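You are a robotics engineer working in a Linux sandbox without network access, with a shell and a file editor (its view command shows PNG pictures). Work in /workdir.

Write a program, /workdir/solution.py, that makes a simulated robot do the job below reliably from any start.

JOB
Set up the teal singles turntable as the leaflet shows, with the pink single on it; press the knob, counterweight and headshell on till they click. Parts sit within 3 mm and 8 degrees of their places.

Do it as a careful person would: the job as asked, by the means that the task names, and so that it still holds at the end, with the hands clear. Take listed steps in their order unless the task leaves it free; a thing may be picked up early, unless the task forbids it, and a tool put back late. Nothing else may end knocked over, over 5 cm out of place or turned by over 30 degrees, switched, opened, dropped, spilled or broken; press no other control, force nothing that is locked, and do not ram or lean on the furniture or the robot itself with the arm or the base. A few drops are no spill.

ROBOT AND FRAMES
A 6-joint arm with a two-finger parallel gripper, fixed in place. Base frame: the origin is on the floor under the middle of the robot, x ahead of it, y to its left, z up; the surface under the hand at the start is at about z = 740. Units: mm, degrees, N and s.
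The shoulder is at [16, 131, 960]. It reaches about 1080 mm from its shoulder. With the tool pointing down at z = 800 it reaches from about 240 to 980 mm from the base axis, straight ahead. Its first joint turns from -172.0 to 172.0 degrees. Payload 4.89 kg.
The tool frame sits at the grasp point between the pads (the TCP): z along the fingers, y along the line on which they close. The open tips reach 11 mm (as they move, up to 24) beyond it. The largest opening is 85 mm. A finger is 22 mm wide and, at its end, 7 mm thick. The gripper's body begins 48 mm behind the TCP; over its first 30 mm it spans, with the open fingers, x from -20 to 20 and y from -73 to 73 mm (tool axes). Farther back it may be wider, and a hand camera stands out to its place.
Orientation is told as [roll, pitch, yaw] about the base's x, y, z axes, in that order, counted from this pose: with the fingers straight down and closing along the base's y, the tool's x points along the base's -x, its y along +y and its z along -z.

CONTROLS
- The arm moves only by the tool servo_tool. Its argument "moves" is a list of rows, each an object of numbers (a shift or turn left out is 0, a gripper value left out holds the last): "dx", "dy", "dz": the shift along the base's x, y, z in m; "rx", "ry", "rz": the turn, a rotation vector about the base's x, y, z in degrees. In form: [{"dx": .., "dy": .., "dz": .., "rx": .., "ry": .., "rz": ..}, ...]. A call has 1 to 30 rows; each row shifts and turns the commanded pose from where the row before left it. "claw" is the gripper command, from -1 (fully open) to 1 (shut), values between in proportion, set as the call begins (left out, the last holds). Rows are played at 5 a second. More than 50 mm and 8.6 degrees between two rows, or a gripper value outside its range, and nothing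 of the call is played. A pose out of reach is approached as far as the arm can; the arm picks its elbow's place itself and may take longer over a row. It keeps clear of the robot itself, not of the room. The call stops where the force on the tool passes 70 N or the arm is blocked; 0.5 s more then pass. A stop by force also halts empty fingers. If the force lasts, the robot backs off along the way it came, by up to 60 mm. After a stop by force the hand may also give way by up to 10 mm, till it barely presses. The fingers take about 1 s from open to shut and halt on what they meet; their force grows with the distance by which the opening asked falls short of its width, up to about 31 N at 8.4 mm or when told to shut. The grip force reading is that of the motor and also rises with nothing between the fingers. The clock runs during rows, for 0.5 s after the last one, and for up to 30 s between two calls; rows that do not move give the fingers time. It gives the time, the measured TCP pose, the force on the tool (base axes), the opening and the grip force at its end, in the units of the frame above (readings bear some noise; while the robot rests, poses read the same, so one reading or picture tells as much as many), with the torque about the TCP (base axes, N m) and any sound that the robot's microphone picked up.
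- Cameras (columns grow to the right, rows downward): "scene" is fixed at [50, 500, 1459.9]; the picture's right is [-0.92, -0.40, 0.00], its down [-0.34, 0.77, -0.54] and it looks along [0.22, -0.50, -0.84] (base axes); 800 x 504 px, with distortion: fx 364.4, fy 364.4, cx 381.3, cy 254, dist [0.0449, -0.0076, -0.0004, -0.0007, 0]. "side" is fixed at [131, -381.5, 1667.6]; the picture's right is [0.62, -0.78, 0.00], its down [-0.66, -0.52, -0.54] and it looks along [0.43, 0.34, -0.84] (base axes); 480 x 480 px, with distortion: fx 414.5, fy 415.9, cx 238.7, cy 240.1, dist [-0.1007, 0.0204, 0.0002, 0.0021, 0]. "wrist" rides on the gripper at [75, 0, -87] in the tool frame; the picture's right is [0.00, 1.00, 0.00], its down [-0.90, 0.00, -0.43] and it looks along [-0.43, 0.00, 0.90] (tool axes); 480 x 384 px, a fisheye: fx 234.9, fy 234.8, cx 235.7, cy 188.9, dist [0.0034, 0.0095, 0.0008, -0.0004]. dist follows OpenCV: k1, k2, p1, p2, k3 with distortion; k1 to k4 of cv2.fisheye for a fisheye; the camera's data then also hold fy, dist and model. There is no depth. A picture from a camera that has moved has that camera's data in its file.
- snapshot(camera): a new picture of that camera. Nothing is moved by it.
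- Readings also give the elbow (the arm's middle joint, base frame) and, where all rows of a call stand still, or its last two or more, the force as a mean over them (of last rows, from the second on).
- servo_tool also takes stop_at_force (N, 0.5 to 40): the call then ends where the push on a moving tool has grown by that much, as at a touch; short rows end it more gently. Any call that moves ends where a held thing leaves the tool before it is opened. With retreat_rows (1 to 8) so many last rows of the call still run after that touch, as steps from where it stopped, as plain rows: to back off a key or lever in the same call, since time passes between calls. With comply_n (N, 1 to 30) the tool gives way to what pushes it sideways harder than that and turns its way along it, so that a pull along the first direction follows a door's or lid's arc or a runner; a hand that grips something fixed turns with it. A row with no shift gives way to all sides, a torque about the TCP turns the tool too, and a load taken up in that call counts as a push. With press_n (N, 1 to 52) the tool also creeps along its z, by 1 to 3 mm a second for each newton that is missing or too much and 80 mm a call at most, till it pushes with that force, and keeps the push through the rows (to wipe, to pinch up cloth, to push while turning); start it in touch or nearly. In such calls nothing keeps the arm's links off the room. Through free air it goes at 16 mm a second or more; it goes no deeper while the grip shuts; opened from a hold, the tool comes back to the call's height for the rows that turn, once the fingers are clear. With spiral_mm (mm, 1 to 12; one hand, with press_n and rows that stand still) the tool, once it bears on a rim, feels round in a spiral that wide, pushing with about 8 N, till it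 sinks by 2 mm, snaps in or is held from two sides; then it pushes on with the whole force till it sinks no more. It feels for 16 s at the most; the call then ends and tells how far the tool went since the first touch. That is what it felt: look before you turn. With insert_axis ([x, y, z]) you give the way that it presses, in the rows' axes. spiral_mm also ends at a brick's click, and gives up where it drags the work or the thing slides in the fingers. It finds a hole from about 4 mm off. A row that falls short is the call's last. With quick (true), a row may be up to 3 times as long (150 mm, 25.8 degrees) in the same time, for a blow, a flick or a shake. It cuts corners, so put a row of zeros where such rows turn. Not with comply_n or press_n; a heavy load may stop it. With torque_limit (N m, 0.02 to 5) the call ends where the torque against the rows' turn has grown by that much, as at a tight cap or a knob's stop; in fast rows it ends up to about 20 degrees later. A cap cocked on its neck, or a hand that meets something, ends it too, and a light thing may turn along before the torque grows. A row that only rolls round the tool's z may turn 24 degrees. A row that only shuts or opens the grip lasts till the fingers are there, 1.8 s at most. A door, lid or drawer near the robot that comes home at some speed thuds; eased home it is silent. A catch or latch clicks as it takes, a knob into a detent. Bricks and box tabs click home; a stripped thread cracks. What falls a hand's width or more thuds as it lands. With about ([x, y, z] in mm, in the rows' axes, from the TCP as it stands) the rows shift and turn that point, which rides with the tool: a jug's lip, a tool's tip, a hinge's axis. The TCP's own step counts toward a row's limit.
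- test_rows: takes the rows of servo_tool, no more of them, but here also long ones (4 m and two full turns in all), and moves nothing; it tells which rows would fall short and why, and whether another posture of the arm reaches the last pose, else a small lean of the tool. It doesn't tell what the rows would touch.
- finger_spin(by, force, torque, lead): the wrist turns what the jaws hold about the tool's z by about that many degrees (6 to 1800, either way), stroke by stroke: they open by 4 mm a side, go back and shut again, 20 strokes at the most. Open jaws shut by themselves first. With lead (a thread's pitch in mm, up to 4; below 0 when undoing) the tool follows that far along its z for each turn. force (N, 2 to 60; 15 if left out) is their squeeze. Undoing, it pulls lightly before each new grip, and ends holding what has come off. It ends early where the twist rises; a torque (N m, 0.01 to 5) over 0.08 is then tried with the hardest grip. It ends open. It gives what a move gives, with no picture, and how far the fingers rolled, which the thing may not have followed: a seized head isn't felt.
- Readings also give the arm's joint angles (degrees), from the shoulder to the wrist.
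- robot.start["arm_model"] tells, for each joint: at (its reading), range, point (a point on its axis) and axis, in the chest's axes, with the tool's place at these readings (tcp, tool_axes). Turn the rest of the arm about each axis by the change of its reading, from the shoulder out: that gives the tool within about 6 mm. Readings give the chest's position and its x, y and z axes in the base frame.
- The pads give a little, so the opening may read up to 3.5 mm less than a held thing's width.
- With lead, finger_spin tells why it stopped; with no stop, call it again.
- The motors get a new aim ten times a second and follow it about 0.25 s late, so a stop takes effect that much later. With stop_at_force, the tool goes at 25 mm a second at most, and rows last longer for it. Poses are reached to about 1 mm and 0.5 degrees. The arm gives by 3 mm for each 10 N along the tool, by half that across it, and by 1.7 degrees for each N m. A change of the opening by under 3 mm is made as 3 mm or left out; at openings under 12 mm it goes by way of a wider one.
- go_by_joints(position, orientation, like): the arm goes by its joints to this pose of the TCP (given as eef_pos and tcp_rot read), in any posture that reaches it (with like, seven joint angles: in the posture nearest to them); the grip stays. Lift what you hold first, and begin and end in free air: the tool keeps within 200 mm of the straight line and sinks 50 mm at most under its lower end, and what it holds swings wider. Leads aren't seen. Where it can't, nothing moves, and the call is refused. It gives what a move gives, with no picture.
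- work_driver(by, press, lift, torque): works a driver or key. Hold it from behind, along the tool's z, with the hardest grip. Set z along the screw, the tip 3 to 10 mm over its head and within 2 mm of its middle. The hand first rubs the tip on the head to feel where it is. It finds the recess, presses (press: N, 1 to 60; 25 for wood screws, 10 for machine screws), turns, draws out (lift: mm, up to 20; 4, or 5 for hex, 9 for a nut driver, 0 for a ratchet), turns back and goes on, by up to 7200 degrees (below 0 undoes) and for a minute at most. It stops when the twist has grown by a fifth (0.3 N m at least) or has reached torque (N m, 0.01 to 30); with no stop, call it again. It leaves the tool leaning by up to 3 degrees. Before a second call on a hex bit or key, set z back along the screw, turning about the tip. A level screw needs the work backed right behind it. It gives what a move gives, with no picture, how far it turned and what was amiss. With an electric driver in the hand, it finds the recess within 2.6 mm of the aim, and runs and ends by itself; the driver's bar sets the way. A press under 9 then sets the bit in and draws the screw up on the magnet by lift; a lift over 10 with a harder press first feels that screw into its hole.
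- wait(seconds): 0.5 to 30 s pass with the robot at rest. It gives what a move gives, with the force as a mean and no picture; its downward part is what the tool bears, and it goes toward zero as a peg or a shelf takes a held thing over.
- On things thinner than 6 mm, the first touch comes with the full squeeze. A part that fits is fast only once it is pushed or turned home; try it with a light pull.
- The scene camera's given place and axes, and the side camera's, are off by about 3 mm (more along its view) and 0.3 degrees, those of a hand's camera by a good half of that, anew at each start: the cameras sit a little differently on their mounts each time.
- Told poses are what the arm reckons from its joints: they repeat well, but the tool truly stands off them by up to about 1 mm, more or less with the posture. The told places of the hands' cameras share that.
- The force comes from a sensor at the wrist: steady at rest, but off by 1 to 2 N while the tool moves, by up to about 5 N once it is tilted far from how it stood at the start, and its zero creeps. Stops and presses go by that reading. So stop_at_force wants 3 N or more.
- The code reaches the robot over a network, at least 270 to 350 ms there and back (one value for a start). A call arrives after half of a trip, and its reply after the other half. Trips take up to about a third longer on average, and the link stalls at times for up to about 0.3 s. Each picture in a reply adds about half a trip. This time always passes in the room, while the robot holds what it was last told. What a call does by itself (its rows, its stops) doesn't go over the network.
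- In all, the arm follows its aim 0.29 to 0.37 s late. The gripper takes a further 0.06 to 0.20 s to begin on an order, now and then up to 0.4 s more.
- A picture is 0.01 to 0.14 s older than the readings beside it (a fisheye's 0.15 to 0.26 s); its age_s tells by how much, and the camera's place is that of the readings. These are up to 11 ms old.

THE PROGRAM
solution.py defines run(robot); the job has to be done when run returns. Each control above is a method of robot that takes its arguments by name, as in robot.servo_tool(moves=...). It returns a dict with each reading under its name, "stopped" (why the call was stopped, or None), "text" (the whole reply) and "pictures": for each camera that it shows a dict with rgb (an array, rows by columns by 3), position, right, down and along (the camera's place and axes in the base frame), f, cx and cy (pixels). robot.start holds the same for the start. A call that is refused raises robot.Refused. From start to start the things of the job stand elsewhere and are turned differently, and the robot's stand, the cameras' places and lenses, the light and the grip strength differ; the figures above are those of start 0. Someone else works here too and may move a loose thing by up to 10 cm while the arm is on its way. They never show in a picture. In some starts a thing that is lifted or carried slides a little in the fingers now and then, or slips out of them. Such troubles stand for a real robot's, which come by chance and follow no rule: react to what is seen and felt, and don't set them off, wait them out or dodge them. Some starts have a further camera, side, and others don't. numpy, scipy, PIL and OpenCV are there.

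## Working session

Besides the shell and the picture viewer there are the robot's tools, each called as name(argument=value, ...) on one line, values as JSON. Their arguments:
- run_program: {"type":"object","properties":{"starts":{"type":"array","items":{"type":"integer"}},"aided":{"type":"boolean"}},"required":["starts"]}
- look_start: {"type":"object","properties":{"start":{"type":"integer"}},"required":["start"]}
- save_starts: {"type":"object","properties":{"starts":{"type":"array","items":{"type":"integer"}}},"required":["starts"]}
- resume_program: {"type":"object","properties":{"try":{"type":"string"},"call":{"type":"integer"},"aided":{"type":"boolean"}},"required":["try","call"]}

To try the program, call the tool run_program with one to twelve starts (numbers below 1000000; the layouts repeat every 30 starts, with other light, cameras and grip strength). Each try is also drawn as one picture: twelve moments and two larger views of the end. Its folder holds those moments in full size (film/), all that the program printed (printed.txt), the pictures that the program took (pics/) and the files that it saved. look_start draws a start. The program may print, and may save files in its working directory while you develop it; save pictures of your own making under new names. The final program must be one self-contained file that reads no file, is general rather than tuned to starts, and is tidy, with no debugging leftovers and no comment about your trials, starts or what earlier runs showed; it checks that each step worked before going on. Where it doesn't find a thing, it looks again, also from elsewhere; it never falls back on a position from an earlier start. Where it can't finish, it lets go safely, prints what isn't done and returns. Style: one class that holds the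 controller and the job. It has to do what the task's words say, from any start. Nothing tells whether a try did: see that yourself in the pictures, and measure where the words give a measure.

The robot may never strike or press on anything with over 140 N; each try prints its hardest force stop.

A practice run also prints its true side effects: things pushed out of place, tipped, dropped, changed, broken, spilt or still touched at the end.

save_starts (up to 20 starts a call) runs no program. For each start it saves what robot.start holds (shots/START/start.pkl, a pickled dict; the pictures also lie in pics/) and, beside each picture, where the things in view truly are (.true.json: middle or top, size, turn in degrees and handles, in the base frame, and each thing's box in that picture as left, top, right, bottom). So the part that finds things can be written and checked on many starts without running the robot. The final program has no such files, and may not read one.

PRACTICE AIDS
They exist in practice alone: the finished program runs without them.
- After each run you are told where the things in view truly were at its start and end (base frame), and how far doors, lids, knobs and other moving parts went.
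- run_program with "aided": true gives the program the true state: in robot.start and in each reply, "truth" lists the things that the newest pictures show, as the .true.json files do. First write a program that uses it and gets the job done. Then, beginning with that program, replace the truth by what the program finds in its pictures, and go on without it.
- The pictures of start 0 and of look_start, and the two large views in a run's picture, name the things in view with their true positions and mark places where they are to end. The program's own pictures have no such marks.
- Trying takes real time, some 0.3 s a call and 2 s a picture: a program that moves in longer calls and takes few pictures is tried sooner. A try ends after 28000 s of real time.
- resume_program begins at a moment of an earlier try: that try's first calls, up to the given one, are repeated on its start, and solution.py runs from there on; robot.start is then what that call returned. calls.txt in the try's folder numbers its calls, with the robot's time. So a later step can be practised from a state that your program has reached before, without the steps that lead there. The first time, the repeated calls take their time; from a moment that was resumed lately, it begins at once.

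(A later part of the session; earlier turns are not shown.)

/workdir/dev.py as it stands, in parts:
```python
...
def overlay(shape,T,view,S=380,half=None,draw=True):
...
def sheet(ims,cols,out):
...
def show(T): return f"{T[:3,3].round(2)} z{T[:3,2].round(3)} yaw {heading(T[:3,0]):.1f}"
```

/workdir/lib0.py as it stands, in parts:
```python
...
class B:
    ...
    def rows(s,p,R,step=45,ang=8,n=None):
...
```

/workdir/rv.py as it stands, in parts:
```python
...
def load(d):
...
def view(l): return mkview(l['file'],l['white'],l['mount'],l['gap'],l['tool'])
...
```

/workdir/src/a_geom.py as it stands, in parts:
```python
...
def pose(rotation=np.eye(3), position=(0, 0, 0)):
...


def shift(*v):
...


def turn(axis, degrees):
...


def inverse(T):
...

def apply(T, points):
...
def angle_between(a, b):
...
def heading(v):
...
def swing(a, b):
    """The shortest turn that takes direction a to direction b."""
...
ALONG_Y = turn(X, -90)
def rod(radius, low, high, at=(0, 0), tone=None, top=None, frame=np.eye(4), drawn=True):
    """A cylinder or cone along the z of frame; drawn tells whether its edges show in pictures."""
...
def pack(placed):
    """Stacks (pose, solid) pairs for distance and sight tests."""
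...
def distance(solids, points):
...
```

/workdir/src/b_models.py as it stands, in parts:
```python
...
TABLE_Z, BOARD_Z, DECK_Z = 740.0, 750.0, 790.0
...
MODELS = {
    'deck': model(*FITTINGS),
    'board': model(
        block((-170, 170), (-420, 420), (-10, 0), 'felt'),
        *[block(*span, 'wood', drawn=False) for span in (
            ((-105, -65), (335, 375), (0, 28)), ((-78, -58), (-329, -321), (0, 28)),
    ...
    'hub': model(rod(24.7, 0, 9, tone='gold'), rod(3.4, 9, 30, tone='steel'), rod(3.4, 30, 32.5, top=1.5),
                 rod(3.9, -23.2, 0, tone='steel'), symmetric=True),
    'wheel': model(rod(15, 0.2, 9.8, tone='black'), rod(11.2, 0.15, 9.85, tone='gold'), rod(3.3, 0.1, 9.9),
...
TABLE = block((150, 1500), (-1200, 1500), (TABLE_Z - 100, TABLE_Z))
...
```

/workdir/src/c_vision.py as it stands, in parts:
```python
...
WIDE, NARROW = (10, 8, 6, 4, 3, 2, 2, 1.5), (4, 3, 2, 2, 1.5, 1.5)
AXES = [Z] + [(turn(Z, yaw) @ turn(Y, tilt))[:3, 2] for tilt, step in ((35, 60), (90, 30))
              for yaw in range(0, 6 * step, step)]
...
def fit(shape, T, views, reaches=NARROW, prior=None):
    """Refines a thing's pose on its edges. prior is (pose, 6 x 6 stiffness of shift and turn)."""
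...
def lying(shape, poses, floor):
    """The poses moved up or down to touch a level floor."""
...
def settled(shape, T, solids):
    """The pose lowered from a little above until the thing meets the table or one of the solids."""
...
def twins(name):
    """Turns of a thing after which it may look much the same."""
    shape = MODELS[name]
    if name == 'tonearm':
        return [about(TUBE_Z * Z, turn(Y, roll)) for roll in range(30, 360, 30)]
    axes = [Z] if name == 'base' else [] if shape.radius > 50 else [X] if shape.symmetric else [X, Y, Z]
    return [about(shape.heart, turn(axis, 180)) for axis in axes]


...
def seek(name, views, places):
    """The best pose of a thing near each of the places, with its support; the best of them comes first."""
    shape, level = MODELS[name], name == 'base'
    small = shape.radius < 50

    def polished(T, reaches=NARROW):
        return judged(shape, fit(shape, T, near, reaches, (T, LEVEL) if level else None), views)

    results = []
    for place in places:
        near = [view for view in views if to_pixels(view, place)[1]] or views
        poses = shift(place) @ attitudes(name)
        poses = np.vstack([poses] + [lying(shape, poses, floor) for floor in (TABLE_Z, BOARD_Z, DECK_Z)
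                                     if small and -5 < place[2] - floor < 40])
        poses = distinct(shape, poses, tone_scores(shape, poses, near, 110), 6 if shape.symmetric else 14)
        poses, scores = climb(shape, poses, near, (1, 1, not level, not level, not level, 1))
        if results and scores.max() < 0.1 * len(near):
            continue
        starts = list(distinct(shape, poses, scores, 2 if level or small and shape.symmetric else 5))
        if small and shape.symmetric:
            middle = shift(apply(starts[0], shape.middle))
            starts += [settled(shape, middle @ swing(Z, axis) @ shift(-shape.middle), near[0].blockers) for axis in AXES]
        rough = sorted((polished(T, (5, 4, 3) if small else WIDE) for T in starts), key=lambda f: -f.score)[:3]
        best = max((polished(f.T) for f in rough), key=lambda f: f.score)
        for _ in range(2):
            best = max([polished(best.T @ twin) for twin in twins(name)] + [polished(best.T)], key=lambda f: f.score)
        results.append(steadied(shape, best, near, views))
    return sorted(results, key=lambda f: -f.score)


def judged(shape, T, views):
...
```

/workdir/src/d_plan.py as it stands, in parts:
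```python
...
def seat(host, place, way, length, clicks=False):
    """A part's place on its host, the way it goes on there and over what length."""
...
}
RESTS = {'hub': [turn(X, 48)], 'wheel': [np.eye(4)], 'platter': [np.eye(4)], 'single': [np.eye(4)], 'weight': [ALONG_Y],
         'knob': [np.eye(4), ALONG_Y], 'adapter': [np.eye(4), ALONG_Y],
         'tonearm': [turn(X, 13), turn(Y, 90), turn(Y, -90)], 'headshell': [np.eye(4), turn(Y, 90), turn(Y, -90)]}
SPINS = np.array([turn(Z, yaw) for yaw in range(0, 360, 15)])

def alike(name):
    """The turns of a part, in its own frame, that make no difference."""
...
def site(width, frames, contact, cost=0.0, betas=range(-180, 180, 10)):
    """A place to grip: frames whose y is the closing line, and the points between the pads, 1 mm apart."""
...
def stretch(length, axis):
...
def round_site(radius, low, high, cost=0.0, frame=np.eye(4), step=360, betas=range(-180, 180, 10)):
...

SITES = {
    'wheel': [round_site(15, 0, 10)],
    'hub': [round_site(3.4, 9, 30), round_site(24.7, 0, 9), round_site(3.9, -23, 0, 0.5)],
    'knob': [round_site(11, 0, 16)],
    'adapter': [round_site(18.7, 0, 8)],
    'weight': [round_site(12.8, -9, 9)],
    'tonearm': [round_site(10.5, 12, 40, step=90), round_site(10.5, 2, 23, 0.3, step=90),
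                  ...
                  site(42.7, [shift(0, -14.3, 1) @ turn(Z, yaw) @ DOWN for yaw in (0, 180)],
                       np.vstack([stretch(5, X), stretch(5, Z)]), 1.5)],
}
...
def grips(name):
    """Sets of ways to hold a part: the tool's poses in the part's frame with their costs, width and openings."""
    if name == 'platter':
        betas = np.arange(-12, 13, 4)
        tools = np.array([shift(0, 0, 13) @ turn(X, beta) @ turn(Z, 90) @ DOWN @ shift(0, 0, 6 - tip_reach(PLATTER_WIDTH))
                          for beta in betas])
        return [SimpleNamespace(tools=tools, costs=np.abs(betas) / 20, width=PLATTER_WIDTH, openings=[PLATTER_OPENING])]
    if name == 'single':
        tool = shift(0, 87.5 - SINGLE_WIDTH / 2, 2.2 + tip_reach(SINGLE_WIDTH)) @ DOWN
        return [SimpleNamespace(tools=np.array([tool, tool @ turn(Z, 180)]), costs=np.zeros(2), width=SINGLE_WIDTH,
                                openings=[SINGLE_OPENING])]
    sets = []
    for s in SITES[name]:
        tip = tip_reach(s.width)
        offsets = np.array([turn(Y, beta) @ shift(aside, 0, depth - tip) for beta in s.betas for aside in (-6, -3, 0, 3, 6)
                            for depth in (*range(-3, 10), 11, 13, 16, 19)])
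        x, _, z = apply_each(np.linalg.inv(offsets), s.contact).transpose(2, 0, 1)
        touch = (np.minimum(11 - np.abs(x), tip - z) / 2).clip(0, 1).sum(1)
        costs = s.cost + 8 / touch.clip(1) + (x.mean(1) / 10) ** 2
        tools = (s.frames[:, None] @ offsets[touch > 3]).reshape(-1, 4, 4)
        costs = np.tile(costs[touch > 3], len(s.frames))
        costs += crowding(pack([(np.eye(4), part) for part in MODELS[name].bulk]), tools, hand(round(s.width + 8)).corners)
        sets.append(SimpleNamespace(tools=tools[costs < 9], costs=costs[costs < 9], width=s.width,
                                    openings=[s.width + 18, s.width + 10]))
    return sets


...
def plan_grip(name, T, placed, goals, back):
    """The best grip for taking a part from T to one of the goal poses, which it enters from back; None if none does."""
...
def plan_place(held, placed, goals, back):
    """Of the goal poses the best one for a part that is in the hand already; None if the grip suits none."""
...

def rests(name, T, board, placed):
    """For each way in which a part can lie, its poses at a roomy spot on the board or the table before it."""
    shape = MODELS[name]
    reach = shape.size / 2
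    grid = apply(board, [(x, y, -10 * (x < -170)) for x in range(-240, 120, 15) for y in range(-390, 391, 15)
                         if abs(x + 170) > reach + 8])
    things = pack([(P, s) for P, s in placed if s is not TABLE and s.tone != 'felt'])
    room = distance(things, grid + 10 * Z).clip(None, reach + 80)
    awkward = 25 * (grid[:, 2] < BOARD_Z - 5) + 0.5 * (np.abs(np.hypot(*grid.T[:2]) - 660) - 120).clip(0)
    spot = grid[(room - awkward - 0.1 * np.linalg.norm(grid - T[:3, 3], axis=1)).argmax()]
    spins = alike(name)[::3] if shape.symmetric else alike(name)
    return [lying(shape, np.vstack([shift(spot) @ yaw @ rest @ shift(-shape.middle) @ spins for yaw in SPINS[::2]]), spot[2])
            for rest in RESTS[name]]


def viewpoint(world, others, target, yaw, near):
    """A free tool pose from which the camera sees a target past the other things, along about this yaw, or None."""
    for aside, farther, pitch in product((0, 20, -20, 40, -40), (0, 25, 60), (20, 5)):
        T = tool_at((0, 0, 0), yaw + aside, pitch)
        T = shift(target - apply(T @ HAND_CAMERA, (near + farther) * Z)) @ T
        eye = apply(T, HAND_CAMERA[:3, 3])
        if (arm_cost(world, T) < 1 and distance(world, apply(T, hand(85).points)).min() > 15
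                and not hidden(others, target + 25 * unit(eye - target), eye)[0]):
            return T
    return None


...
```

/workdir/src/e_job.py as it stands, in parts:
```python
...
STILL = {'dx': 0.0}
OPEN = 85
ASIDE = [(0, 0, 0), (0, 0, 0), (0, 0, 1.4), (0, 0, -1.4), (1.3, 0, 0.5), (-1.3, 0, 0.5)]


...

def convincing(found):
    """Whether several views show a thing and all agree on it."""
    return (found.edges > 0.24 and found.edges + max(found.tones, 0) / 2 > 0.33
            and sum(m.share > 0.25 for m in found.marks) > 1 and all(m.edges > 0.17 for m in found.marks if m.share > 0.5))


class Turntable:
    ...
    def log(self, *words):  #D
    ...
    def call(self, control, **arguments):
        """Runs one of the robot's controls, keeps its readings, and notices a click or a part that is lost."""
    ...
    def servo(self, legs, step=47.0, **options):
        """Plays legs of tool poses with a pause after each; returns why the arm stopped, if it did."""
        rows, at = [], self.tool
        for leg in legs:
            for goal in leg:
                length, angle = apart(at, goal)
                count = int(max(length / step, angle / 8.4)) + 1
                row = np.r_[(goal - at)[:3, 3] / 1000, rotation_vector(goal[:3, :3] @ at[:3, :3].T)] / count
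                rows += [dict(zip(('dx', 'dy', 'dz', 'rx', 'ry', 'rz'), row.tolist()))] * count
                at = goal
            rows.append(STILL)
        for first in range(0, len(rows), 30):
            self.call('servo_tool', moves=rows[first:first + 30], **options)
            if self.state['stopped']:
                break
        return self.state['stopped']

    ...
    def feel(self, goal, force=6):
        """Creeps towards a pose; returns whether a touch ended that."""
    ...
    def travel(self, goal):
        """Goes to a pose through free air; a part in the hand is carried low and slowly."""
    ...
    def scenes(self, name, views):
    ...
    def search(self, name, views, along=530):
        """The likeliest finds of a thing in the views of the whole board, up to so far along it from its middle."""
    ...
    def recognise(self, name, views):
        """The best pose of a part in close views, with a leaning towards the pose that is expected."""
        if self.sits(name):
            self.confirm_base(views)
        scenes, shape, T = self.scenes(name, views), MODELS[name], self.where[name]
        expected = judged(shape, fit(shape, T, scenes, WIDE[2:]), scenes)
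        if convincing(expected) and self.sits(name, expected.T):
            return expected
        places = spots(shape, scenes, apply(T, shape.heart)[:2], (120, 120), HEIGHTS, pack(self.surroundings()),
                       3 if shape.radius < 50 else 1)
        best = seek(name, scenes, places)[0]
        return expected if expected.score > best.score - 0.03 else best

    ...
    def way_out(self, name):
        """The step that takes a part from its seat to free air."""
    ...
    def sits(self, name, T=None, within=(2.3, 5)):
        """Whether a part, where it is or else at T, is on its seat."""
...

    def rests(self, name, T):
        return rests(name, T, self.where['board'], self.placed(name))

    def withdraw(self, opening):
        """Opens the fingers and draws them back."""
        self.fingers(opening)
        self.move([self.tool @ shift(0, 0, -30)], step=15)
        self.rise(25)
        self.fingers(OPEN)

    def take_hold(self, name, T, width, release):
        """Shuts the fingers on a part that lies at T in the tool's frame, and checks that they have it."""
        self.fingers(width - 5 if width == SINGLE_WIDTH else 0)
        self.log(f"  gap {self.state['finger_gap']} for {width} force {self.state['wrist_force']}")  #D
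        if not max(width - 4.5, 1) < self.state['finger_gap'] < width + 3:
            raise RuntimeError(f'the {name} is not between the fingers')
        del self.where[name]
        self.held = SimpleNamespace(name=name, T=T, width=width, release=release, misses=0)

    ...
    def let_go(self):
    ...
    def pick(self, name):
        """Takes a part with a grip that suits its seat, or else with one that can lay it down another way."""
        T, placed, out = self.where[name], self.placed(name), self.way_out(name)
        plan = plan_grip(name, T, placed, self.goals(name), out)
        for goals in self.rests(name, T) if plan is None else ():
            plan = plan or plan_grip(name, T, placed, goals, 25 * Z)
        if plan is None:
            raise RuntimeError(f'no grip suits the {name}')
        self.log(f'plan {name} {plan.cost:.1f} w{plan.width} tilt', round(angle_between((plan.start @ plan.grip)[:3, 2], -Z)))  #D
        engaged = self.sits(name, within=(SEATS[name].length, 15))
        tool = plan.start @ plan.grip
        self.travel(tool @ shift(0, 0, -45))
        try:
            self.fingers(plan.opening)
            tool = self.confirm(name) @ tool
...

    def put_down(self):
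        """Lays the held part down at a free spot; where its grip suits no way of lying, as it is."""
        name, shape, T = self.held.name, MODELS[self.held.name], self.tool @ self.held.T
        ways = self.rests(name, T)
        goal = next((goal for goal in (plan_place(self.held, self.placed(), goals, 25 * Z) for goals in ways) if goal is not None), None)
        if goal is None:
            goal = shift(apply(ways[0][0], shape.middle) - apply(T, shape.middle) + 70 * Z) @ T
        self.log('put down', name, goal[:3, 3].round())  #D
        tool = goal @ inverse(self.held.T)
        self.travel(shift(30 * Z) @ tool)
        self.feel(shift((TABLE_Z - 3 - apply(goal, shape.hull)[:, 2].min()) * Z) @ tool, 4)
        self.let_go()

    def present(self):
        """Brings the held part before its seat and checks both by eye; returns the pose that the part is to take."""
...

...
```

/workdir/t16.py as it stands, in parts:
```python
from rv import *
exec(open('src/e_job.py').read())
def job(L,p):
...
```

```bash
cd /workdir && grep -H "plan headshell" runs/01[6-9]*/log.txt | grep -v w15.8 | cut -c1-80; grep -H "base p6 " runs/01[6-9]*/log.txt | sed 's/runs.//; s/.log.txt//' | awk '{print $1,$(NF-14),$(NF-13),$(NF-12),$(NF-11),$(NF-10),$(NF-3),$(NF-2),$(NF-1)}' | cut -c1-80
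cat > t17.py <<'E'
from t16 import *
for r in sys.argv[1:]:
    L=load(r); j=job(L,6); V=[view(L[p]) for p in range(2,7)]; t=time.time()
    f=j.search('base',V); print(r,show(f[0].T),'%.1f'%(time.time()-t))
    S=j.scenes('base',V); sh=MODELS['base']
    ims=[overlay(sh,f[0].T,s,S=400) for s in S[1:4]]
sheet(ims,3,'v/s.png')
E
python t17.py 019_start116 019_start97
```

```text
016_start15:18 tilt 0 s2.9 t0.76 e0.34 [-0.9 0.4 -0.7]
017_start62:18 tilt 0 s2.1 t0.74 e0.27 [-3. 2.4 -3.2]
017_start68:18 0 s2.7 t0.77 e0.32 0.7/0.31 0.5 -1.6 1.2]
017_start70:18 0 s3.0 t0.76 e0.36 0.7/0.36 -2. 4. ]
017_start76:18 tilt 0 s3.0 t0.77 e0.35 [-0.6 0.6 4.1]
017_start78:19 tilt 0 s2.8 t0.79 e0.33 [0.1 0.4 2.4]
017_start84:18 0 s3.3 t0.76 e0.41 0.5/0.24 -0.5 -3. ]
017_start87:19 0 s3.5 t0.77 e0.41 0.8/0.45 0.6 -0.4 2.6]
017_start89:20 0 s2.7 t0.76 e0.33 0.7/0.23 2.6 -1.8 -1.7]
018_start93:18 0 s2.7 t0.77 e0.32 0.6/0.16 0.7 -2.4 1.1]
019_start103:19 tilt 0 s2.6 t0.77 e0.31 [-1.9 -0.3 3.4]
019_start104:20 0 s3.4 t0.75 e0.38 0.7/0.27 0.2 -2. 0.7]
019_start107:18 tilt 0 s3.0 t0.76 e0.34 [-0.8 -0.1 -0.1]
019_start110:19 tilt 0 s2.4 t0.76 e0.28 [-0.9 -4.3 -0.4]
019_start111:17 0 s2.9 t0.76 e0.33 0.7/0.34 0.5 -0.3 2.2]
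019_start113:19 tilt 0 s3.2 t0.75 e0.39 [-0.9 -2.7 0.8]
019_start116:18 tilt 0 s-0.3 t0.54 e0.07 [-32.6 -4.1 0.3]
019_start118:18 tilt 0 s3.1 t0.76 e0.38 [-2.3 -2. 2.5]
019_start94:19 tilt 0 s3.2 t0.76 e0.37 [-1.3 -1.7 4.5]
019_start97:19 tilt 0 s1.0 t0.70 e0.17 [-5.6 7.1 1.6]
  base p0 at [734.4 -27.1 794.3] tilt 0 s-0.3 t0.54 e0.07 0.7/0.05 0.8/0.14 1.0/0.05 0.8/0.09 0.7/0.05 err [-32.6  -4.1   0.3] tt0
019_start116 [734.42 -27.14 790.31] z[ 0. -0.  1.] yaw 5.3 1.4
  base p0 at [818.4 -18.9 795.6] tilt 0 s1.0 t0.70 e0.17 0.7/0.13 0.7/0.16 1.0/0.20 0.7/0.21 0.8/0.20 err [-5.6  7.1  1.6] tt0
019_start97 [818.38 -18.86 791.61] z[0. 0. 1.] yaw -180.0 1.4
```

View /workdir/v/s.png

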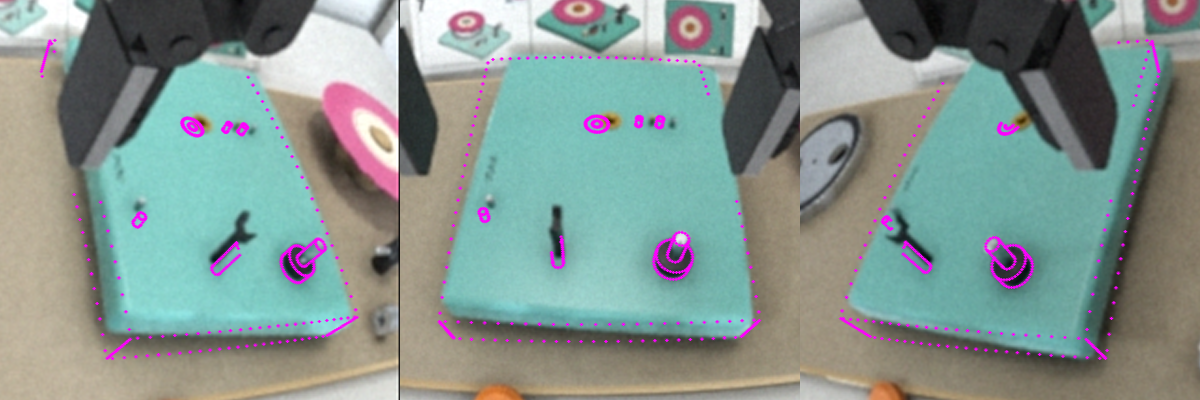

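```bash
cd /workdir && cp -r src src_v3 && python - <<'E'
p='src/c_vision.py'; s=open(p).read()
s=s.replace('''            starts += [settled(shape, middle @ swing(Z, axis) @ shift(-shape.middle), near[0].blockers) for axis in AXES]
''','''            starts += [settled(shape, middle @ swing(Z, axis) @ shift(-shape.middle), near[0].blockers) for axis in AXES]
        if level:
            starts += [shift(x, y, 0) @ starts[0] @ turn(Z, yaw) for x, y, yaw in product((-28, -14, 0, 14, 28), (-9, 9), (-4, 4))]
''')
open(p,'w').write(s)
p='src/b_models.py'; s=open(p).read()
s=s.replace("rod(3.9, -23.2, 0, tone='steel'), symmetric=True),","rod(4, -22, 0, tone='steel'), rod(2.6, -23.4, -22, top=4), symmetric=True),")
open(p,'w').write(s)

p='src/d_plan.py'; s=open(p).read()
s=s.replace("round_site(3.9, -23, 0, 0.5)","round_site(4, -22, 0, 0.5)")
s=s.replace("for aside in (-6, -3, 0, 3, 6)","for aside in range(-9, 10, 3)")
s=s.replace('''SITES = {
    'wheel': [round_site(15, 0, 10)],''','''def flat_site(low, high, radius, cost=2.0):
    """A grip on the two faces of a round part."""
    return site(high - low, [shift(0, 0, (low + high) / 2) @ ALONG_Y], np.vstack([stretch(2 * radius, X), stretch(2 * radius, Z)]),
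                cost, (0,))


SITES = {
    'wheel': [round_site(15, 0, 10), flat_site(0, 10, 14)],''')
s=s.replace("'knob': [round_site(11, 0, 16)],","'knob': [round_site(11, 0, 16), flat_site(0, 16, 10)],")
s=s.replace("'adapter': [round_site(18.7, 0, 8)],","'adapter': [round_site(18.7, 0, 8), flat_site(0, 13, 14)],")
s=s.replace("'weight': [round_site(12.8, -9, 9)],","'weight': [round_site(12.8, -9, 9), flat_site(-9, 9, 12)],")
s=s.replace('''np.vstack([stretch(5, X), stretch(5, Z)]), 1.5)],''','''np.vstack([stretch(5, X), stretch(5, Z)]), 1.5),
                  site(15.6, [shift(0, -21, -3.9) @ ALONG_Y], np.vstack([stretch(15, X), stretch(24, Z)]), 2)],''')
s=s.replace("'headshell': [np.eye(4), turn(Y, 90), turn(Y, -90)]}","\n         'headshell': [np.eye(4), turn(X, -40), turn(X, -60), turn(Y, 90), turn(Y, -90)]}").replace("turn(Y, -90)], \n","turn(Y, -90)],\n")
old=s[s.index("def rests(name, T, board, placed):"):s.index("def viewpoint(")]
new='''def roomy_spot(shape, T, board, placed):
    """A spot with room around it, on the board or the table before it and not far from a part at T."""
    reach = shape.size / 2
    grid = apply(board, [(x, y, -10 * (x < -170)) for x in range(-240, 120, 15) for y in range(-390, 391, 15)
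                         if abs(x + 170) > reach + 8])
    things = pack([(P, s) for P, s in placed if s is not TABLE and s.tone != 'felt'])
    room = distance(things, grid + 10 * Z).clip(None, reach + 80)
    awkward = 25 * (grid[:, 2] < BOARD_Z - 5) + 0.5 * (np.abs(np.hypot(*grid.T[:2]) - 660) - 120).clip(0)
    return grid[(room - awkward - 0.1 * np.linalg.norm(grid - T[:3, 3], axis=1)).argmax()]


def rests(name, attitude, spot):
    """For each of a dozen headings, the like poses of a part that lies in an attitude at a spot."""
    shape = MODELS[name]
    spins = alike(name)[::3] if shape.symmetric else alike(name)
    return [lying(shape, shift(spot) @ yaw @ attitude @ shift(-shape.middle) @ spins, spot[2]) for yaw in SPINS[::2]]


'''
s=s.replace(old,new); open(p,'w').write(s)

p='src/e_job.py'; s=open(p).read()
s=s.replace('''    def rests(self, name, T):
        return rests(name, T, self.where['board'], self.placed(name))
''','''    def resting_places(self, name, T):
        """Sets of poses in which to lay a part down: best those from which one grip takes it to its seat."""
        placed = self.placed(name)
        spot = roomy_spot(MODELS[name], T, self.where['board'], placed)
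        for attitude in RESTS[name]:
            headings = rests(name, attitude, spot)
            handy = [poses for poses in headings if plan_grip(name, poses[0], placed, self.goals(name), self.way_out(name))]
            yield np.vstack(handy or headings)
        yield np.vstack(rests(name, pose(T[:3, :3]), spot))
''')
s=s.replace('''        for goals in self.rests(name, T) if plan is None else ():
            plan = plan or plan_grip(name, T, placed, goals, 25 * Z)
        if plan is None:
''','''        plan = plan or first(plan_grip(name, T, placed, goals, 25 * Z) for goals in self.resting_places(name, T))
        if plan is None:
''')
s=s.replace('''        ways = self.rests(name, T)
        goal = next((goal for goal in (plan_place(self.held, self.placed(), goals, 25 * Z) for goals in ways) if goal is not None), None)
        if goal is None:
            goal = shift(apply(ways[0][0], shape.middle) - apply(T, shape.middle) + 70 * Z) @ T
''','''        goal = first(plan_place(self.held, self.placed(), goals, 25 * Z) for goals in self.resting_places(name, T))
        if goal is None:
            goal = shift(roomy_spot(shape, T, self.where['board'], self.placed()) - apply(T, shape.middle) + 70 * Z) @ T
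''')
s=s.replace('''def convincing(found):''','''def first(options):
    return next((option for option in options if option is not None), None)


def convincing(found):''')
s=s.replace("for first in range(0, len(rows), 30):\n            self.call('servo_tool', moves=rows[first:first + 30], **options)","for done in range(0, len(rows), 30):\n            self.call('servo_tool', moves=rows[done:done + 30], **options)")
s=s.replace('''        del self.where[name]
        self.held = SimpleNamespace(''','''        if name == 'hub' and width < 10 and (self.state['finger_gap'] > HUB_PINS) != (width > HUB_PINS):
            T = T @ twins(name)[0]
            self.log('  flip the hub')  #D
        del self.where[name]
        self.held = SimpleNamespace(''')
s=s.replace("OPEN = 85\n","OPEN = 85\nHUB_PINS = 7.4  # the hub's spindle is thinner than this, its shaft thicker\n")
s=s.replace('''        expected = judged(shape, fit(shape, T, scenes, WIDE[2:]), scenes)
        if convincing(expected) and self.sits(name, expected.T):
            return expected
''','''        expected = judged(shape, fit(shape, T, scenes, WIDE[2:]), scenes)
        if name == 'hub':
            flipped = judged(shape, fit(shape, expected.T @ twins(name)[0], scenes), scenes)
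            expected = flipped if flipped.score > expected.score + 0.05 else expected
        if convincing(expected) and self.sits(name, expected.T):
            return expected
''')
open(p,'w').write(s)
E
python t17.py 019_start116 019_start97
cat > t18.py <<'E'
from t16 import *
def chain(j,name,T):
    out=[]
    for k in range(5):
        j.where[name]=T; placed=j.placed(name)
        p=plan_grip(name,T,placed,j.goals(name),j.way_out(name))
        if p: return out+[f'seat w{p.width} c{p.cost:.1f}']
        for i,goals in enumerate(j.resting_places(name,T)):
            p=plan_grip(name,T,placed,goals,25*Z)
            if p: break
        if not p: return out+['NONE']
        held=SimpleNamespace(T=inverse(p.grip),width=p.width,release=p.release)
        for i2,goals in enumerate(j.resting_places(name,p.start)):
            g=plan_place(held,placed,goals,25*Z)
            if g is not None: break
        out.append(f'rest{i}/{i2} w{p.width} c{p.cost:.1f} t{angle_between((p.start@p.grip)[:3,2],-Z):.0f}')
        T=g
        if name=='headshell' and i2 in (1,2): T=lying(MODELS[name],(shift(g[:3,3])@turn(Z,heading(g[:3,0])))[None],750)[0]
    return out+['LOOP']
if __name__=='__main__':
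  for r,p,name in (('019_start94',115,'adapter'),('019_start118',-1,'knob'),('019_start110',-1,'tonearm'),('019_start97',-1,'headshell'),('019_start111',-1,'headshell'),('019_start113',-1,'headshell'),('019_start116',-1,'headshell')):
    L=load(r); j=job(L,p); t=time.time(); print(r,name,chain(j,name,j.where[name]),'%.0f s'%(time.time()-t),flush=True)
E
python t18.py
```

```text
  base p0 at [766.  -24.4 794.1] tilt 0 s3.5 t0.77 e0.40 0.8/0.35 0.7/0.41 1.0/0.47 0.7/0.46 0.8/0.41 err [-1.  -1.4  0.1] tt0
019_start116 [766.02 -24.4  790.14] z[-0.  0.  1.] yaw -178.7 4.9
  base p0 at [815.1 -26.6 793.6] tilt 0 s1.0 t0.70 e0.17 0.7/0.16 0.7/0.14 1.0/0.14 0.7/0.21 0.8/0.24 err [-8.9 -0.6 -0.4] tt0
019_start97 [815.08 -26.58 789.55] z[-0.  0.  1.] yaw 175.5 4.9
019_start94 adapter ['seat w37.4 c7.1'] 1 s
019_start118 knob ['rest2/2 w22 c1.2 t6', 'rest1/1 w22 c4.5 t64', 'seat w22 c5.4'] 58 s
019_start110 tonearm ['rest2/2 w21.0 c4.7 t20', 'seat w21.0 c5.5'] 54 s
019_start97 headshell ['rest4/4 w15.6 c5.0 t21', 'rest2/2 w15.6 c8.3 t30', 'seat w15.8 c0.5'] 51 s
019_start111 headshell ['rest5/5 w15.8 c0.7 t1', 'rest5/5 w15.8 c0.5 t1', 'rest5/5 w15.8 c0.5 t1', 'rest5/5 w15.8 c0.5 t1', 'rest5/5 w15.8 c0.5 t1', 'LOOP'] 181 s
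019_start113 headshell ['rest5/5 w15.8 c0.9 t1', 'rest2/2 w15.8 c7.9 t60', 'seat w15.8 c0.3'] 52 s
019_start116 headshell ['rest5/5 w15.8 c3.0 t20', 'rest5/5 w15.8 c0.5 t1', 'rest5/5 w15.8 c0.5 t1', 'rest5/5 w15.8 c0.5 t1', 'rest5/5 w15.8 c0.5 t1', 'LOOP'] 132 s
```

```bash
cd /workdir && python - <<'E'
p='src/c_vision.py'; s=open(p).read()
s=s.replace('''    axes = [Z] if name == 'base' else [] if shape.radius > 50 else [X] if shape.symmetric else [X, Y, Z]
''','''    if name == 'base':
        return [turn(Z, 180)] + [shift(9 * way * axis) for way in (-1, 1) for axis in (X, Y)]
    axes = [] if shape.radius > 50 else [X] if shape.symmetric else [X, Y, Z]
''').replace('"""Turns of a thing after which it may look much the same."""','"""Moves of a thing after which it may look much the same."""')
open(p,'w').write(s)
p='src/d_plan.py'; s=open(p).read()
s=s.replace("'headshell': [np.eye(4), turn(X, -40), turn(X, -60), turn(Y, 90), turn(Y, -90)]}","'headshell': [np.eye(4), turn(X, -40), shift(0, 0, 12) @ turn(X, -62), turn(Y, 90), turn(Y, -90)]}")
s=s.replace("RESTS = {","# The attitudes in which a part may be laid down, the most useful first. From a steep one the headshell tips upright.\nRESTS = {")
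s=s.replace("    return [lying(shape, shift(spot) @ yaw @ attitude @ shift(-shape.middle) @ spins, spot[2]) for yaw in SPINS[::2]]",
"    return [lying(shape, shift(spot) @ yaw @ attitude @ shift(-shape.middle) @ spins, spot[2] + attitude[2, 3])\n            for yaw in SPINS[::2]]")
open(p,'w').write(s)
p='src/e_job.py'; s=open(p).read()
old=s[s.index("    def resting_places(self"):s.index("    def withdraw(self")]
new='''    def plan_rest(self, name, T, plan):
        """Lets plan(goals) lay a part at a roomy spot, in the best attitude it can and headed to suit the next grip."""
        placed = self.placed(name)
        spot = roomy_spot(MODELS[name], T, self.where['board'], placed)
        better = [(self.goals(name), self.way_out(name))]
        for attitude in RESTS[name] + [pose(T[:3, :3])]:
            headings = rests(name, attitude, spot)
            anyhow = plan(np.vstack(headings))
            if anyhow is not None:
                handy = [poses for poses in headings if any(plan_grip(name, poses[0], placed, *aim) for aim in better)]
                best = plan(np.vstack(handy)) if handy else None
                return anyhow if best is None else best
            better.append((np.vstack(headings), 25 * Z))
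        return None

'''
s=s.replace(old,new)
s=s.replace("first(plan_grip(name, T, placed, goals, 25 * Z) for goals in self.resting_places(name, T))","self.plan_rest(name, T, lambda goals: plan_grip(name, T, placed, goals, 25 * Z))")
old=s[s.index("    def put_down(self"):s.index("    def present(self")]
new='''    def put_down(self):
        """Lays the held part down at a free spot; where its grip suits no way of lying, as it is."""
        name, shape, T = self.held.name, MODELS[self.held.name], self.tool @ self.held.T
        goal = self.plan_rest(name, T, lambda goals: plan_place(self.held, self.placed(), goals, 25 * Z))
        spare = 70 if goal is None else 0
        if goal is None:
            goal = shift(roomy_spot(shape, T, self.where['board'], self.placed()) - apply(T, shape.middle) + spare * Z) @ T
        self.log('put down', name, goal[:3, 3].round(), goal[:3, 2].round(2))  #D
        tool = goal @ inverse(self.held.T)
        self.travel(shift(25 * Z) @ tool)
        self.feel(shift(-(spare + 2) * Z) @ tool, 4)
        self.let_go()

'''
s=s.replace(old,new)
s=s.replace('''def first(options):
    return next((option for option in options if option is not None), None)


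''','')
open(p,'w').write(s)
E
python t17.py 019_start116 019_start97
cat > t18.py <<'E'
from t16 import *
def chain(j,name,T):
    out=[]
    for k in range(5):
        j.where[name]=T; placed=j.placed(name)
        p=plan_grip(name,T,placed,j.goals(name),j.way_out(name))
        if p: return out+[f'seat w{p.width} c{p.cost:.1f}']
        p=j.plan_rest(name,T,lambda goals: plan_grip(name,T,placed,goals,25*Z))
        if not p: return out+['NONE']
        held=SimpleNamespace(T=inverse(p.grip),width=p.width,release=p.release)
        g=j.plan_rest(name,p.start,lambda goals: plan_place(held,placed,goals,25*Z))
        tilt=angle_between(g[:3,2],Z)
        out.append(f'to {tilt:.0f} w{p.width} c{p.cost:.1f} t{angle_between((p.start@p.grip)[:3,2],-Z):.0f}')
        T=g
        if name=='headshell' and 20<tilt<80: T=lying(MODELS[name],(shift(g[:3,3])@turn(Z,heading(g[:3,0])))[None],750)[0]
    return out+['LOOP']
if __name__=='__main__':
  for r,p,name in (('019_start118',-1,'knob'),('019_start110',-1,'tonearm'),('019_start97',-1,'headshell'),('019_start111',-1,'headshell'),('019_start113',-1,'headshell'),('019_start116',-1,'headshell')):
    L=load(r); j=job(L,p); t=time.time(); print(r,name,chain(j,name,j.where[name]),'%.0f s'%(time.time()-t),flush=True)
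E
python t18.py
```

```text
  base p0 at [766.  -24.4 794.1] tilt 0 s3.5 t0.77 e0.40 0.8/0.35 0.7/0.41 1.0/0.47 0.7/0.46 0.8/0.41 err [-1.  -1.4  0.1] tt0
019_start116 [766.02 -24.4  790.14] z[-0.  0.  1.] yaw -178.7 5.6
  base p0 at [822.9 -27.4 795.4] tilt 0 s2.7 t0.77 e0.33 0.7/0.31 0.7/0.33 1.0/0.41 0.7/0.32 0.8/0.33 err [-1.1 -1.4  1.4] tt0
019_start97 [822.86 -27.37 791.4 ] z[ 0. -0.  1.] yaw 174.9 5.6
019_start118 knob ['to 174 w22 c1.2 t6', 'to 90 w22 c4.5 t64', 'to 0 w22 c6.1 t40', 'seat w22 c1.3'] 80 s
019_start110 tonearm ['to 90 w21.0 c4.7 t20', 'seat w21.0 c5.5'] 39 s
019_start97 headshell ['to 90 w15.6 c5.0 t21', 'to 62 w15.6 c6.8 t30', 'seat w15.8 c0.5'] 51 s
019_start111 headshell ['to 179 w15.8 c0.7 t1', 'to 62 w15.8 c7.4 t60', 'seat w15.8 c0.3'] 37 s
019_start113 headshell ['to 179 w15.8 c0.9 t1', 'to 62 w15.8 c6.5 t60', 'seat w15.8 c0.3'] 40 s
019_start116 headshell ['to 179 w15.8 c3.0 t20', 'to 62 w15.8 c9.0 t60', 'seat w15.8 c0.4'] 55 s
```

```bash
cd /workdir && awk '$1>=543 && $1<=800' runs/019_start118/log.txt | grep -v confirm | cut -c1-140;  awk '$1>=600 && $1<=760' runs/019_start104/log.txt | grep -v confirm | cut -c1-140; for s in 107 111 116 97; do grep -A7 "hold knob" runs/019_start$s/log.txt | grep -E "hold|short" | cut -c1-130; done
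```

```text
543 SPILL knob 19 30 [ 934. -107.  809.]
545 !! spilled
566   knob p82 at [ 668.5 -363.   753.1] tilt 82 s0.5 t-0.25 e0.35 0.8/0.30 0.6/0.33 1.0/0.47 0.0/0.00 0.0/0.00 err [-265.5 -221.    -4.9] t
599   knob p89 at [ 693.5 -298.5  844.7] tilt 118 s-0.2 t-0.67 e0.04 0.4/0.06 0.0/0.00 0.0/0.00 err [-240.5 -156.5   86.7] tt180
614   knob p94 at [ 667.4 -359.8  764.1] tilt 85 s0.3 t-0.39 e0.35 0.6/0.34 0.6/0.34 0.7/0.47 0.0/0.00 0.0/0.00 err [-266.6 -217.8    6.1] t
629   knob p97 at [ 669.  -354.8  765.8] tilt 90 s-0.8 t-0.73 e0.18 0.8/0.35 0.7/0.03 0.4/0.15 err [-265.  -212.8    7.8] tt180
639   knob p100 at [ 662.  -299.3  840. ] tilt 24 s-0.4 t-0.77 e0.02 0.0/0.00 0.0/0.00 0.7/0.02 err [-272.  -157.3   82. ] tt180
655   knob p105 at [ 633.  -306.9  836.2] tilt 109 s-0.4 t-0.57 e0.22 1.0/0.17 1.0/0.37 0.3/0.04 0.0/0.00 0.0/0.00 err [-301.  -164.9   78.2
670   knob p108 at [ 673.7 -359.1  741.3] tilt 125 s-0.2 t-0.19 e0.20 0.8/0.20 1.0/0.26 0.2/0.14 err [-260.3 -217.1  -16.7] tt180
684   knob p111 at [ 669.  -360.2  747.9] tilt 78 s-0.2 t-0.31 e0.23 1.0/0.32 1.0/0.28 0.6/0.09 err [-265.  -218.2  -10.1] tt180
696   knob p114 at [ 668.3 -359.2  751.3] tilt 78 s-0.8 t-0.65 e0.17 0.4/0.11 1.0/0.36 0.9/0.02 err [-265.7 -217.2   -6.7] tt180
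696 !! the knob was not found
719   knob p119 at [ 668.4 -360.6  755.4] tilt 80 s0.4 t-0.31 e0.35 0.7/0.31 0.7/0.33 1.0/0.46 0.0/0.00 0.0/0.00 err [-265.6 -218.6   -2.6] 
752   knob p126 at [ 692.1 -294.9  836.2] tilt 102 s-0.4 t-0.75 e0.06 0.7/0.08 0.0/0.00 0.0/0.00 err [-241.9 -152.9   78.2] tt180
766   knob p131 at [ 668.6 -362.9  752.9] tilt 82 s0.5 t-0.29 e0.35 0.8/0.33 0.6/0.28 1.0/0.47 0.0/0.00 0.0/0.00 err [-265.4 -220.9   -5.1] 
784   knob p134 at [ 689.1 -307.8  810.6] tilt 39 s-0.9 t-0.69 e0.06 1.0/0.04 0.1/0.23 0.6/0.10 err [-244.9 -165.8   52.6] tt180
799   knob p139 at [ 669.2 -342.8  749.8] tilt 112 s0.6 t-0.34 e0.38 0.6/0.35 1.0/0.40 1.0/0.44 0.0/0.00 0.0/0.00 err [-264.8 -200.8   -8.2]
601   refit knob p90 by [-0.7 -0.   0. ] [ 0. -0.  0.] t0.26 e0.33 sh1.00
612   gap 21.7 for 22 force [1.7, -1.9, 0.4]
624   hold knob p91 by [-0.9 -0.  -0.1] [-0.   0.7  0. ] s0.10 t-0.31 e0.30 sh1.00 err [ 0.1 -0.7  0.7] tt178
624   loose knob p91 by [-3.5 -0.   3.7] [-0.1  2.3  0.1] s0.30 t-0.25 e0.38 sh1.00 err [-2.4 -0.7  4.5] tt178
628   hold knob p92 by [-0. -0. -0.] [-0.1  0.   0.1] s0.44 t0.10 e0.38 sh1.00 err [-2.4 -0.1  4.9] tt176
628   loose knob p92 by [ 2.6 -0.1 -1.8] [-0.   8.3  0.1] s0.61 t0.11 e0.41 sh1.00 err [ 0.2 -0.1  3.2] tt176
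636   short 9.6 off [-0.2  0.6  9.6] [0.4, 1.8, -1.6]
653   spiral
653   short 5.5 off [-1.5  5.5  5.5] [-1.0, 1.7, 3.9]
655   short 5.4 off [-1.7  5.6  5.4] [-1.4, 2.0, 7.4]
656   short 4.7 off [-2.2  5.8  4.7] [-2.5, 2.0, 10.5]
658   short -1.0 off [-4.   5.9 -1. ] [-6.4, 0.7, 6.8]
660   short -2.3 off [-3.8  5.7 -2.3] [-7.0, 2.7, 16.8]
679   knob p95 at [743.1 -54.4 803.4] tilt 137 s2.5 t0.68 e0.46 1.0/0.53 1.0/0.44 1.0/0.51 err [ 0.1 -0.4  0.4] tt136
679 == knob [ -3.9 -16.4  19. ] False
679 plan knob 1.4 w22 tilt 37
689   refit knob p96 by [-0.8  0.1  0. ] [0. 0. 0.] t0.66 e0.48 sh1.00
700   gap 22.0 for 22 force [1.7, -1.9, -0.1]
701 put down knob [717. 235. 760.]
734   knob p99 at [724.2 242.2 761.1] tilt 91 s2.4 t0.80 e0.40 1.0/0.43 1.0/0.42 1.0/0.42 err [-0.8  0.2  0.1] tt90
734 == knob [-296.   -36.8  -29.5] False
734 plan knob 6.2 w22 tilt 31
742   refit knob p100 by [-0.8 -0.4  0. ] [ 0.  -0.  -0.1] t0.65 e0.37 sh1.00
753   gap 22.0 for 22 force [0.5, -1.9, -0.4]
774   hold knob p120 by [0.1 0.2 0.1] [-0.   0.4  0. ] s0.68 t0.68 e0.33 sh1.00 err [ 0.4 -0.2 -0.2] tt1
780   short 8.1 off [-0.4 -0.4  8.1] [0.3, 0.4, -0.7]
786   short 1.5 off [-0.8 -1.2  1.5] [1.1, 0.2, -1.4]
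788   short 1.1 off [-0.6 -1.2  1.1] [-1.0, 0.9, 9.1]
626   hold knob p91 by [-1.5 -0.  -0.2] [-0.   1.2  0. ] s0.54 t0.18 e0.42 sh1.00 err [-0.3 -0.3  1.2] tt1
630   hold knob p92 by [ 0.2 -0.  -0. ] [-0.  0.  0.] s0.78 t0.34 e0.50 sh1.00 err [-2.  -0.3  3.6] tt2
637   short 9.2 off [ 0.6 -0.5  9.2] [1.9, 0.7, 0.7]
641   short 1.6 off [ 1.4 -0.4  1.6] [1.3, 0.7, 2.8]
643   short 1.3 off [ 1.3 -0.4  1.3] [1.7, 0.5, 7.7]
850   hold knob p127 by [-0.1  0.1  0. ] [ 0.   0.3 -0. ] s0.64 t0.59 e0.33 sh1.00 err [ 1.  -1.1 -0.2] tt1
859   short 9.7 off [0.4 0.2 9.7] [-0.4, 0.9, 0.1]
862   short 2.2 off [-0.3 -0.3  2.2] [-0.7, 0.9, 2.3]
864   short 1.8 off [-0.3 -0.3  1.8] [-1.8, 0.6, 7.5]
724   hold knob p101 by [1.4 0.  0.2] [ 0.  -0.4  0. ] s0.47 t0.62 e0.37 sh1.00 err [ 1.5 -0.2 -1.2] tt2
727   hold knob p102 by [-0.1 -0.2  0. ] [-0.  -0.2 -0. ] s0.70 t0.65 e0.40 sh1.00 err [ 2.9  0.  -2.3] tt3
734   short 11.6 off [-0.8  0.1 11.6] [-1.1, -0.3, -0.1]
737   short 4.4 off [-0.3  0.1  4.4] [-0.7, -0.4, 0.4]
738   short 3.9 off [-0.   0.1  3.9] [-1.7, -0.3, 8.4]
```

```bash
cd /workdir && cat > t19.py <<'E'
import glob,re,numpy as np
pat=r'\d+   (hold|loose) (\w+) p(\d+) by \[(.*?)\] \[(.*?)\] s(\S+) t\S+ e(\S+) sh\S+ err \[(.*?)\] tt(\d+)'
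A=lambda s:np.array(s.split(),float)
st={}
for f in sorted(glob.glob('runs/01[6-9]*/log.txt')):
    M=[m for m in (re.match(pat,l) for l in open(f)) if m]
    for h,l in zip(M[::2],M[1::2]):
        slid=float(l[7])>float(h[7])+.08 and float(l[6])>float(h[6])+.15
        eh,el=A(h[8]),A(l[8]); st.setdefault(h[2],[]).append(np.r_[eh-A(h[4]),eh,el])
        if slid or np.abs(eh).max()>2.4 and h[2]!='single': print(f[5:-8],h[2],h[3],'SLID' if slid else '','by',A(h[4]),'err',eh,'| by',A(l[4]),A(l[5])[1],'err',el,'tt',h[9],'de %.2f'%(float(l[7])-float(h[7])))
np.set_printoptions(precision=1,suppress=True,linewidth=150)
for n,v in st.items(): print(n,len(v),'median abs (prior, firm, loose)',np.median(np.abs(v),0),'mean',np.median(v,0))
E
python t19.py; RAW=1 C=4 S=250 python rv.py '019_start104' knob:87:90 knob:88:90 knob:89:90 knob:90:90; grep "knob p8[0-9]" runs/019_start104/log.txt
```

```text
017_start70 tonearm 68 SLID by [ 0.7 -0.   0.1] err [-0.3  0.3 -2.5] | by [-0.   0.   3.2] 6.8 err [-1.1  0.4  0.7] tt 4 de 0.17
017_start89 tonearm 72 SLID by [ 0.4 -0.1 -0. ] err [-0.6  0.3  1.8] | by [ 2.6 -0.2 -0.8] -0.3 err [1.6 0.3 1. ] tt 2 de 0.13
019_start103 platter 138  by [ 0.  0. -0.] err [0.3 0.9 8.9] | by [-4.8  0.   3. ] 0.6 err [-4.6  0.9 12. ] tt 10 de 0.03
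019_start103 platter 214 SLID by [ 0.9  0.  -0.9] err [-0.5  0.7  1.3] | by [ 1.1 -0.2 -2.2] -0.4 err [-0.3  0.4 -0. ] tt 1 de 0.14
019_start104 knob 92  by [-0. -0. -0.] err [-2.4 -0.1  4.9] | by [ 2.6 -0.1 -1.8] 8.3 err [ 0.2 -0.1  3.2] tt 176 de 0.03
019_start111 knob 91 SLID by [-1.5 -0.  -0.2] err [-0.3 -0.3  1.2] | by [-3.4 -0.   2.1] 2.4 err [-2.1 -0.3  3.5] tt 1 de 0.12
019_start111 knob 92  by [ 0.2 -0.  -0. ] err [-2.  -0.3  3.6] | by [ 2.1  0.  -2.6] -0.1 err [-0.1 -0.3  1. ] tt 2 de 0.03
019_start116 platter 106  by [ 0.3  0.1 -0.1] err [-1.2  0.2  3.5] | by [ 0.5 -0.  -0.9] -0.1 err [-1.1  0.1  2.7] tt 5 de 0.01
019_start97 knob 102  by [-0.1 -0.2  0. ] err [ 2.9  0.  -2.3] | by [-0.3 -0.2  0.2] -0.9 err [ 2.7  0.  -2.1] tt 3 de 0.02
wheel 20 median abs (prior, firm, loose) [0.2 0.3 0.5 0.4 0.3 0.5 0.4 0.3 0.9] mean [ 0.2  0.1  0.2  0.4  0.1  0.3 -0.3  0.1  0.9]
hub 20 median abs (prior, firm, loose) [0.3 0.4 0.3 0.2 0.3 0.4 0.5 0.3 0.5] mean [ 0.3 -0.2 -0.3  0.2 -0.2 -0.3  0.3 -0.2 -0.5]
platter 44 median abs (prior, firm, loose) [0.4 0.5 0.3 0.3 0.5 0.2 0.3 0.5 0.3] mean [0.1 0.5 0.2 0.2 0.4 0.  0.2 0.4 0. ]
knob 22 median abs (prior, firm, loose) [0.9 0.5 0.9 0.5 0.3 0.9 0.9 0.3 1.9] mean [ 0.5 -0.2  0.6  0.2 -0.1  0.6 -0.1 -0.1  1.5]
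adapter 17 median abs (prior, firm, loose) [0.9 0.2 0.4 0.6 0.3 0.4 0.5 0.3 0.7] mean [ 0.6 -0.1  0.1  0.4  0.   0.3 -0.1  0.   0.7]
tonearm 18 median abs (prior, firm, loose) [0.6 0.3 0.8 0.8 0.3 0.6 0.9 0.3 0.4] mean [ 0.4 -0.   0.4  0.8 -0.1  0.3  0.7 -0.1  0.2]
headshell 15 median abs (prior, firm, loose) [0.6 0.4 0.5 0.7 0.3 0.5 1.3 0.3 0.9] mean [ 0.4  0.1 -0.1  0.4  0.2  0.  -0.8  0.2  0.8]
weight 11 median abs (prior, firm, loose) [0.6 0.2 0.2 0.5 0.3 0.2 0.5 0.3 0.4] mean [ 0.2  0.2  0.2  0.3  0.1  0.1  0.5  0.1 -0.2]
single 2 median abs (prior, firm, loose) [0.7 0.2 0.5 0.2 0.2 0.2 0.2 0.2 0.1] mean [-0.7 -0.2  0.3  0.1  0.   0.2  0.1  0.   0.1]
559   knob p82 at [ 667.3 -221.6  751.5] tilt 90 s2.1 t0.37 e0.45 1.0/0.40 1.0/0.53 1.0/0.51 0.0/0.00 0.0/0.00 err [-0.7 -0.6  0.5] tt90
592   knob p89 at [ 667.6 -221.3  751.6] tilt 90 s1.4 t0.13 e0.40 1.0/0.43 1.0/0.47 1.0/0.37 err [-0.4 -0.3  0.6] tt90
```

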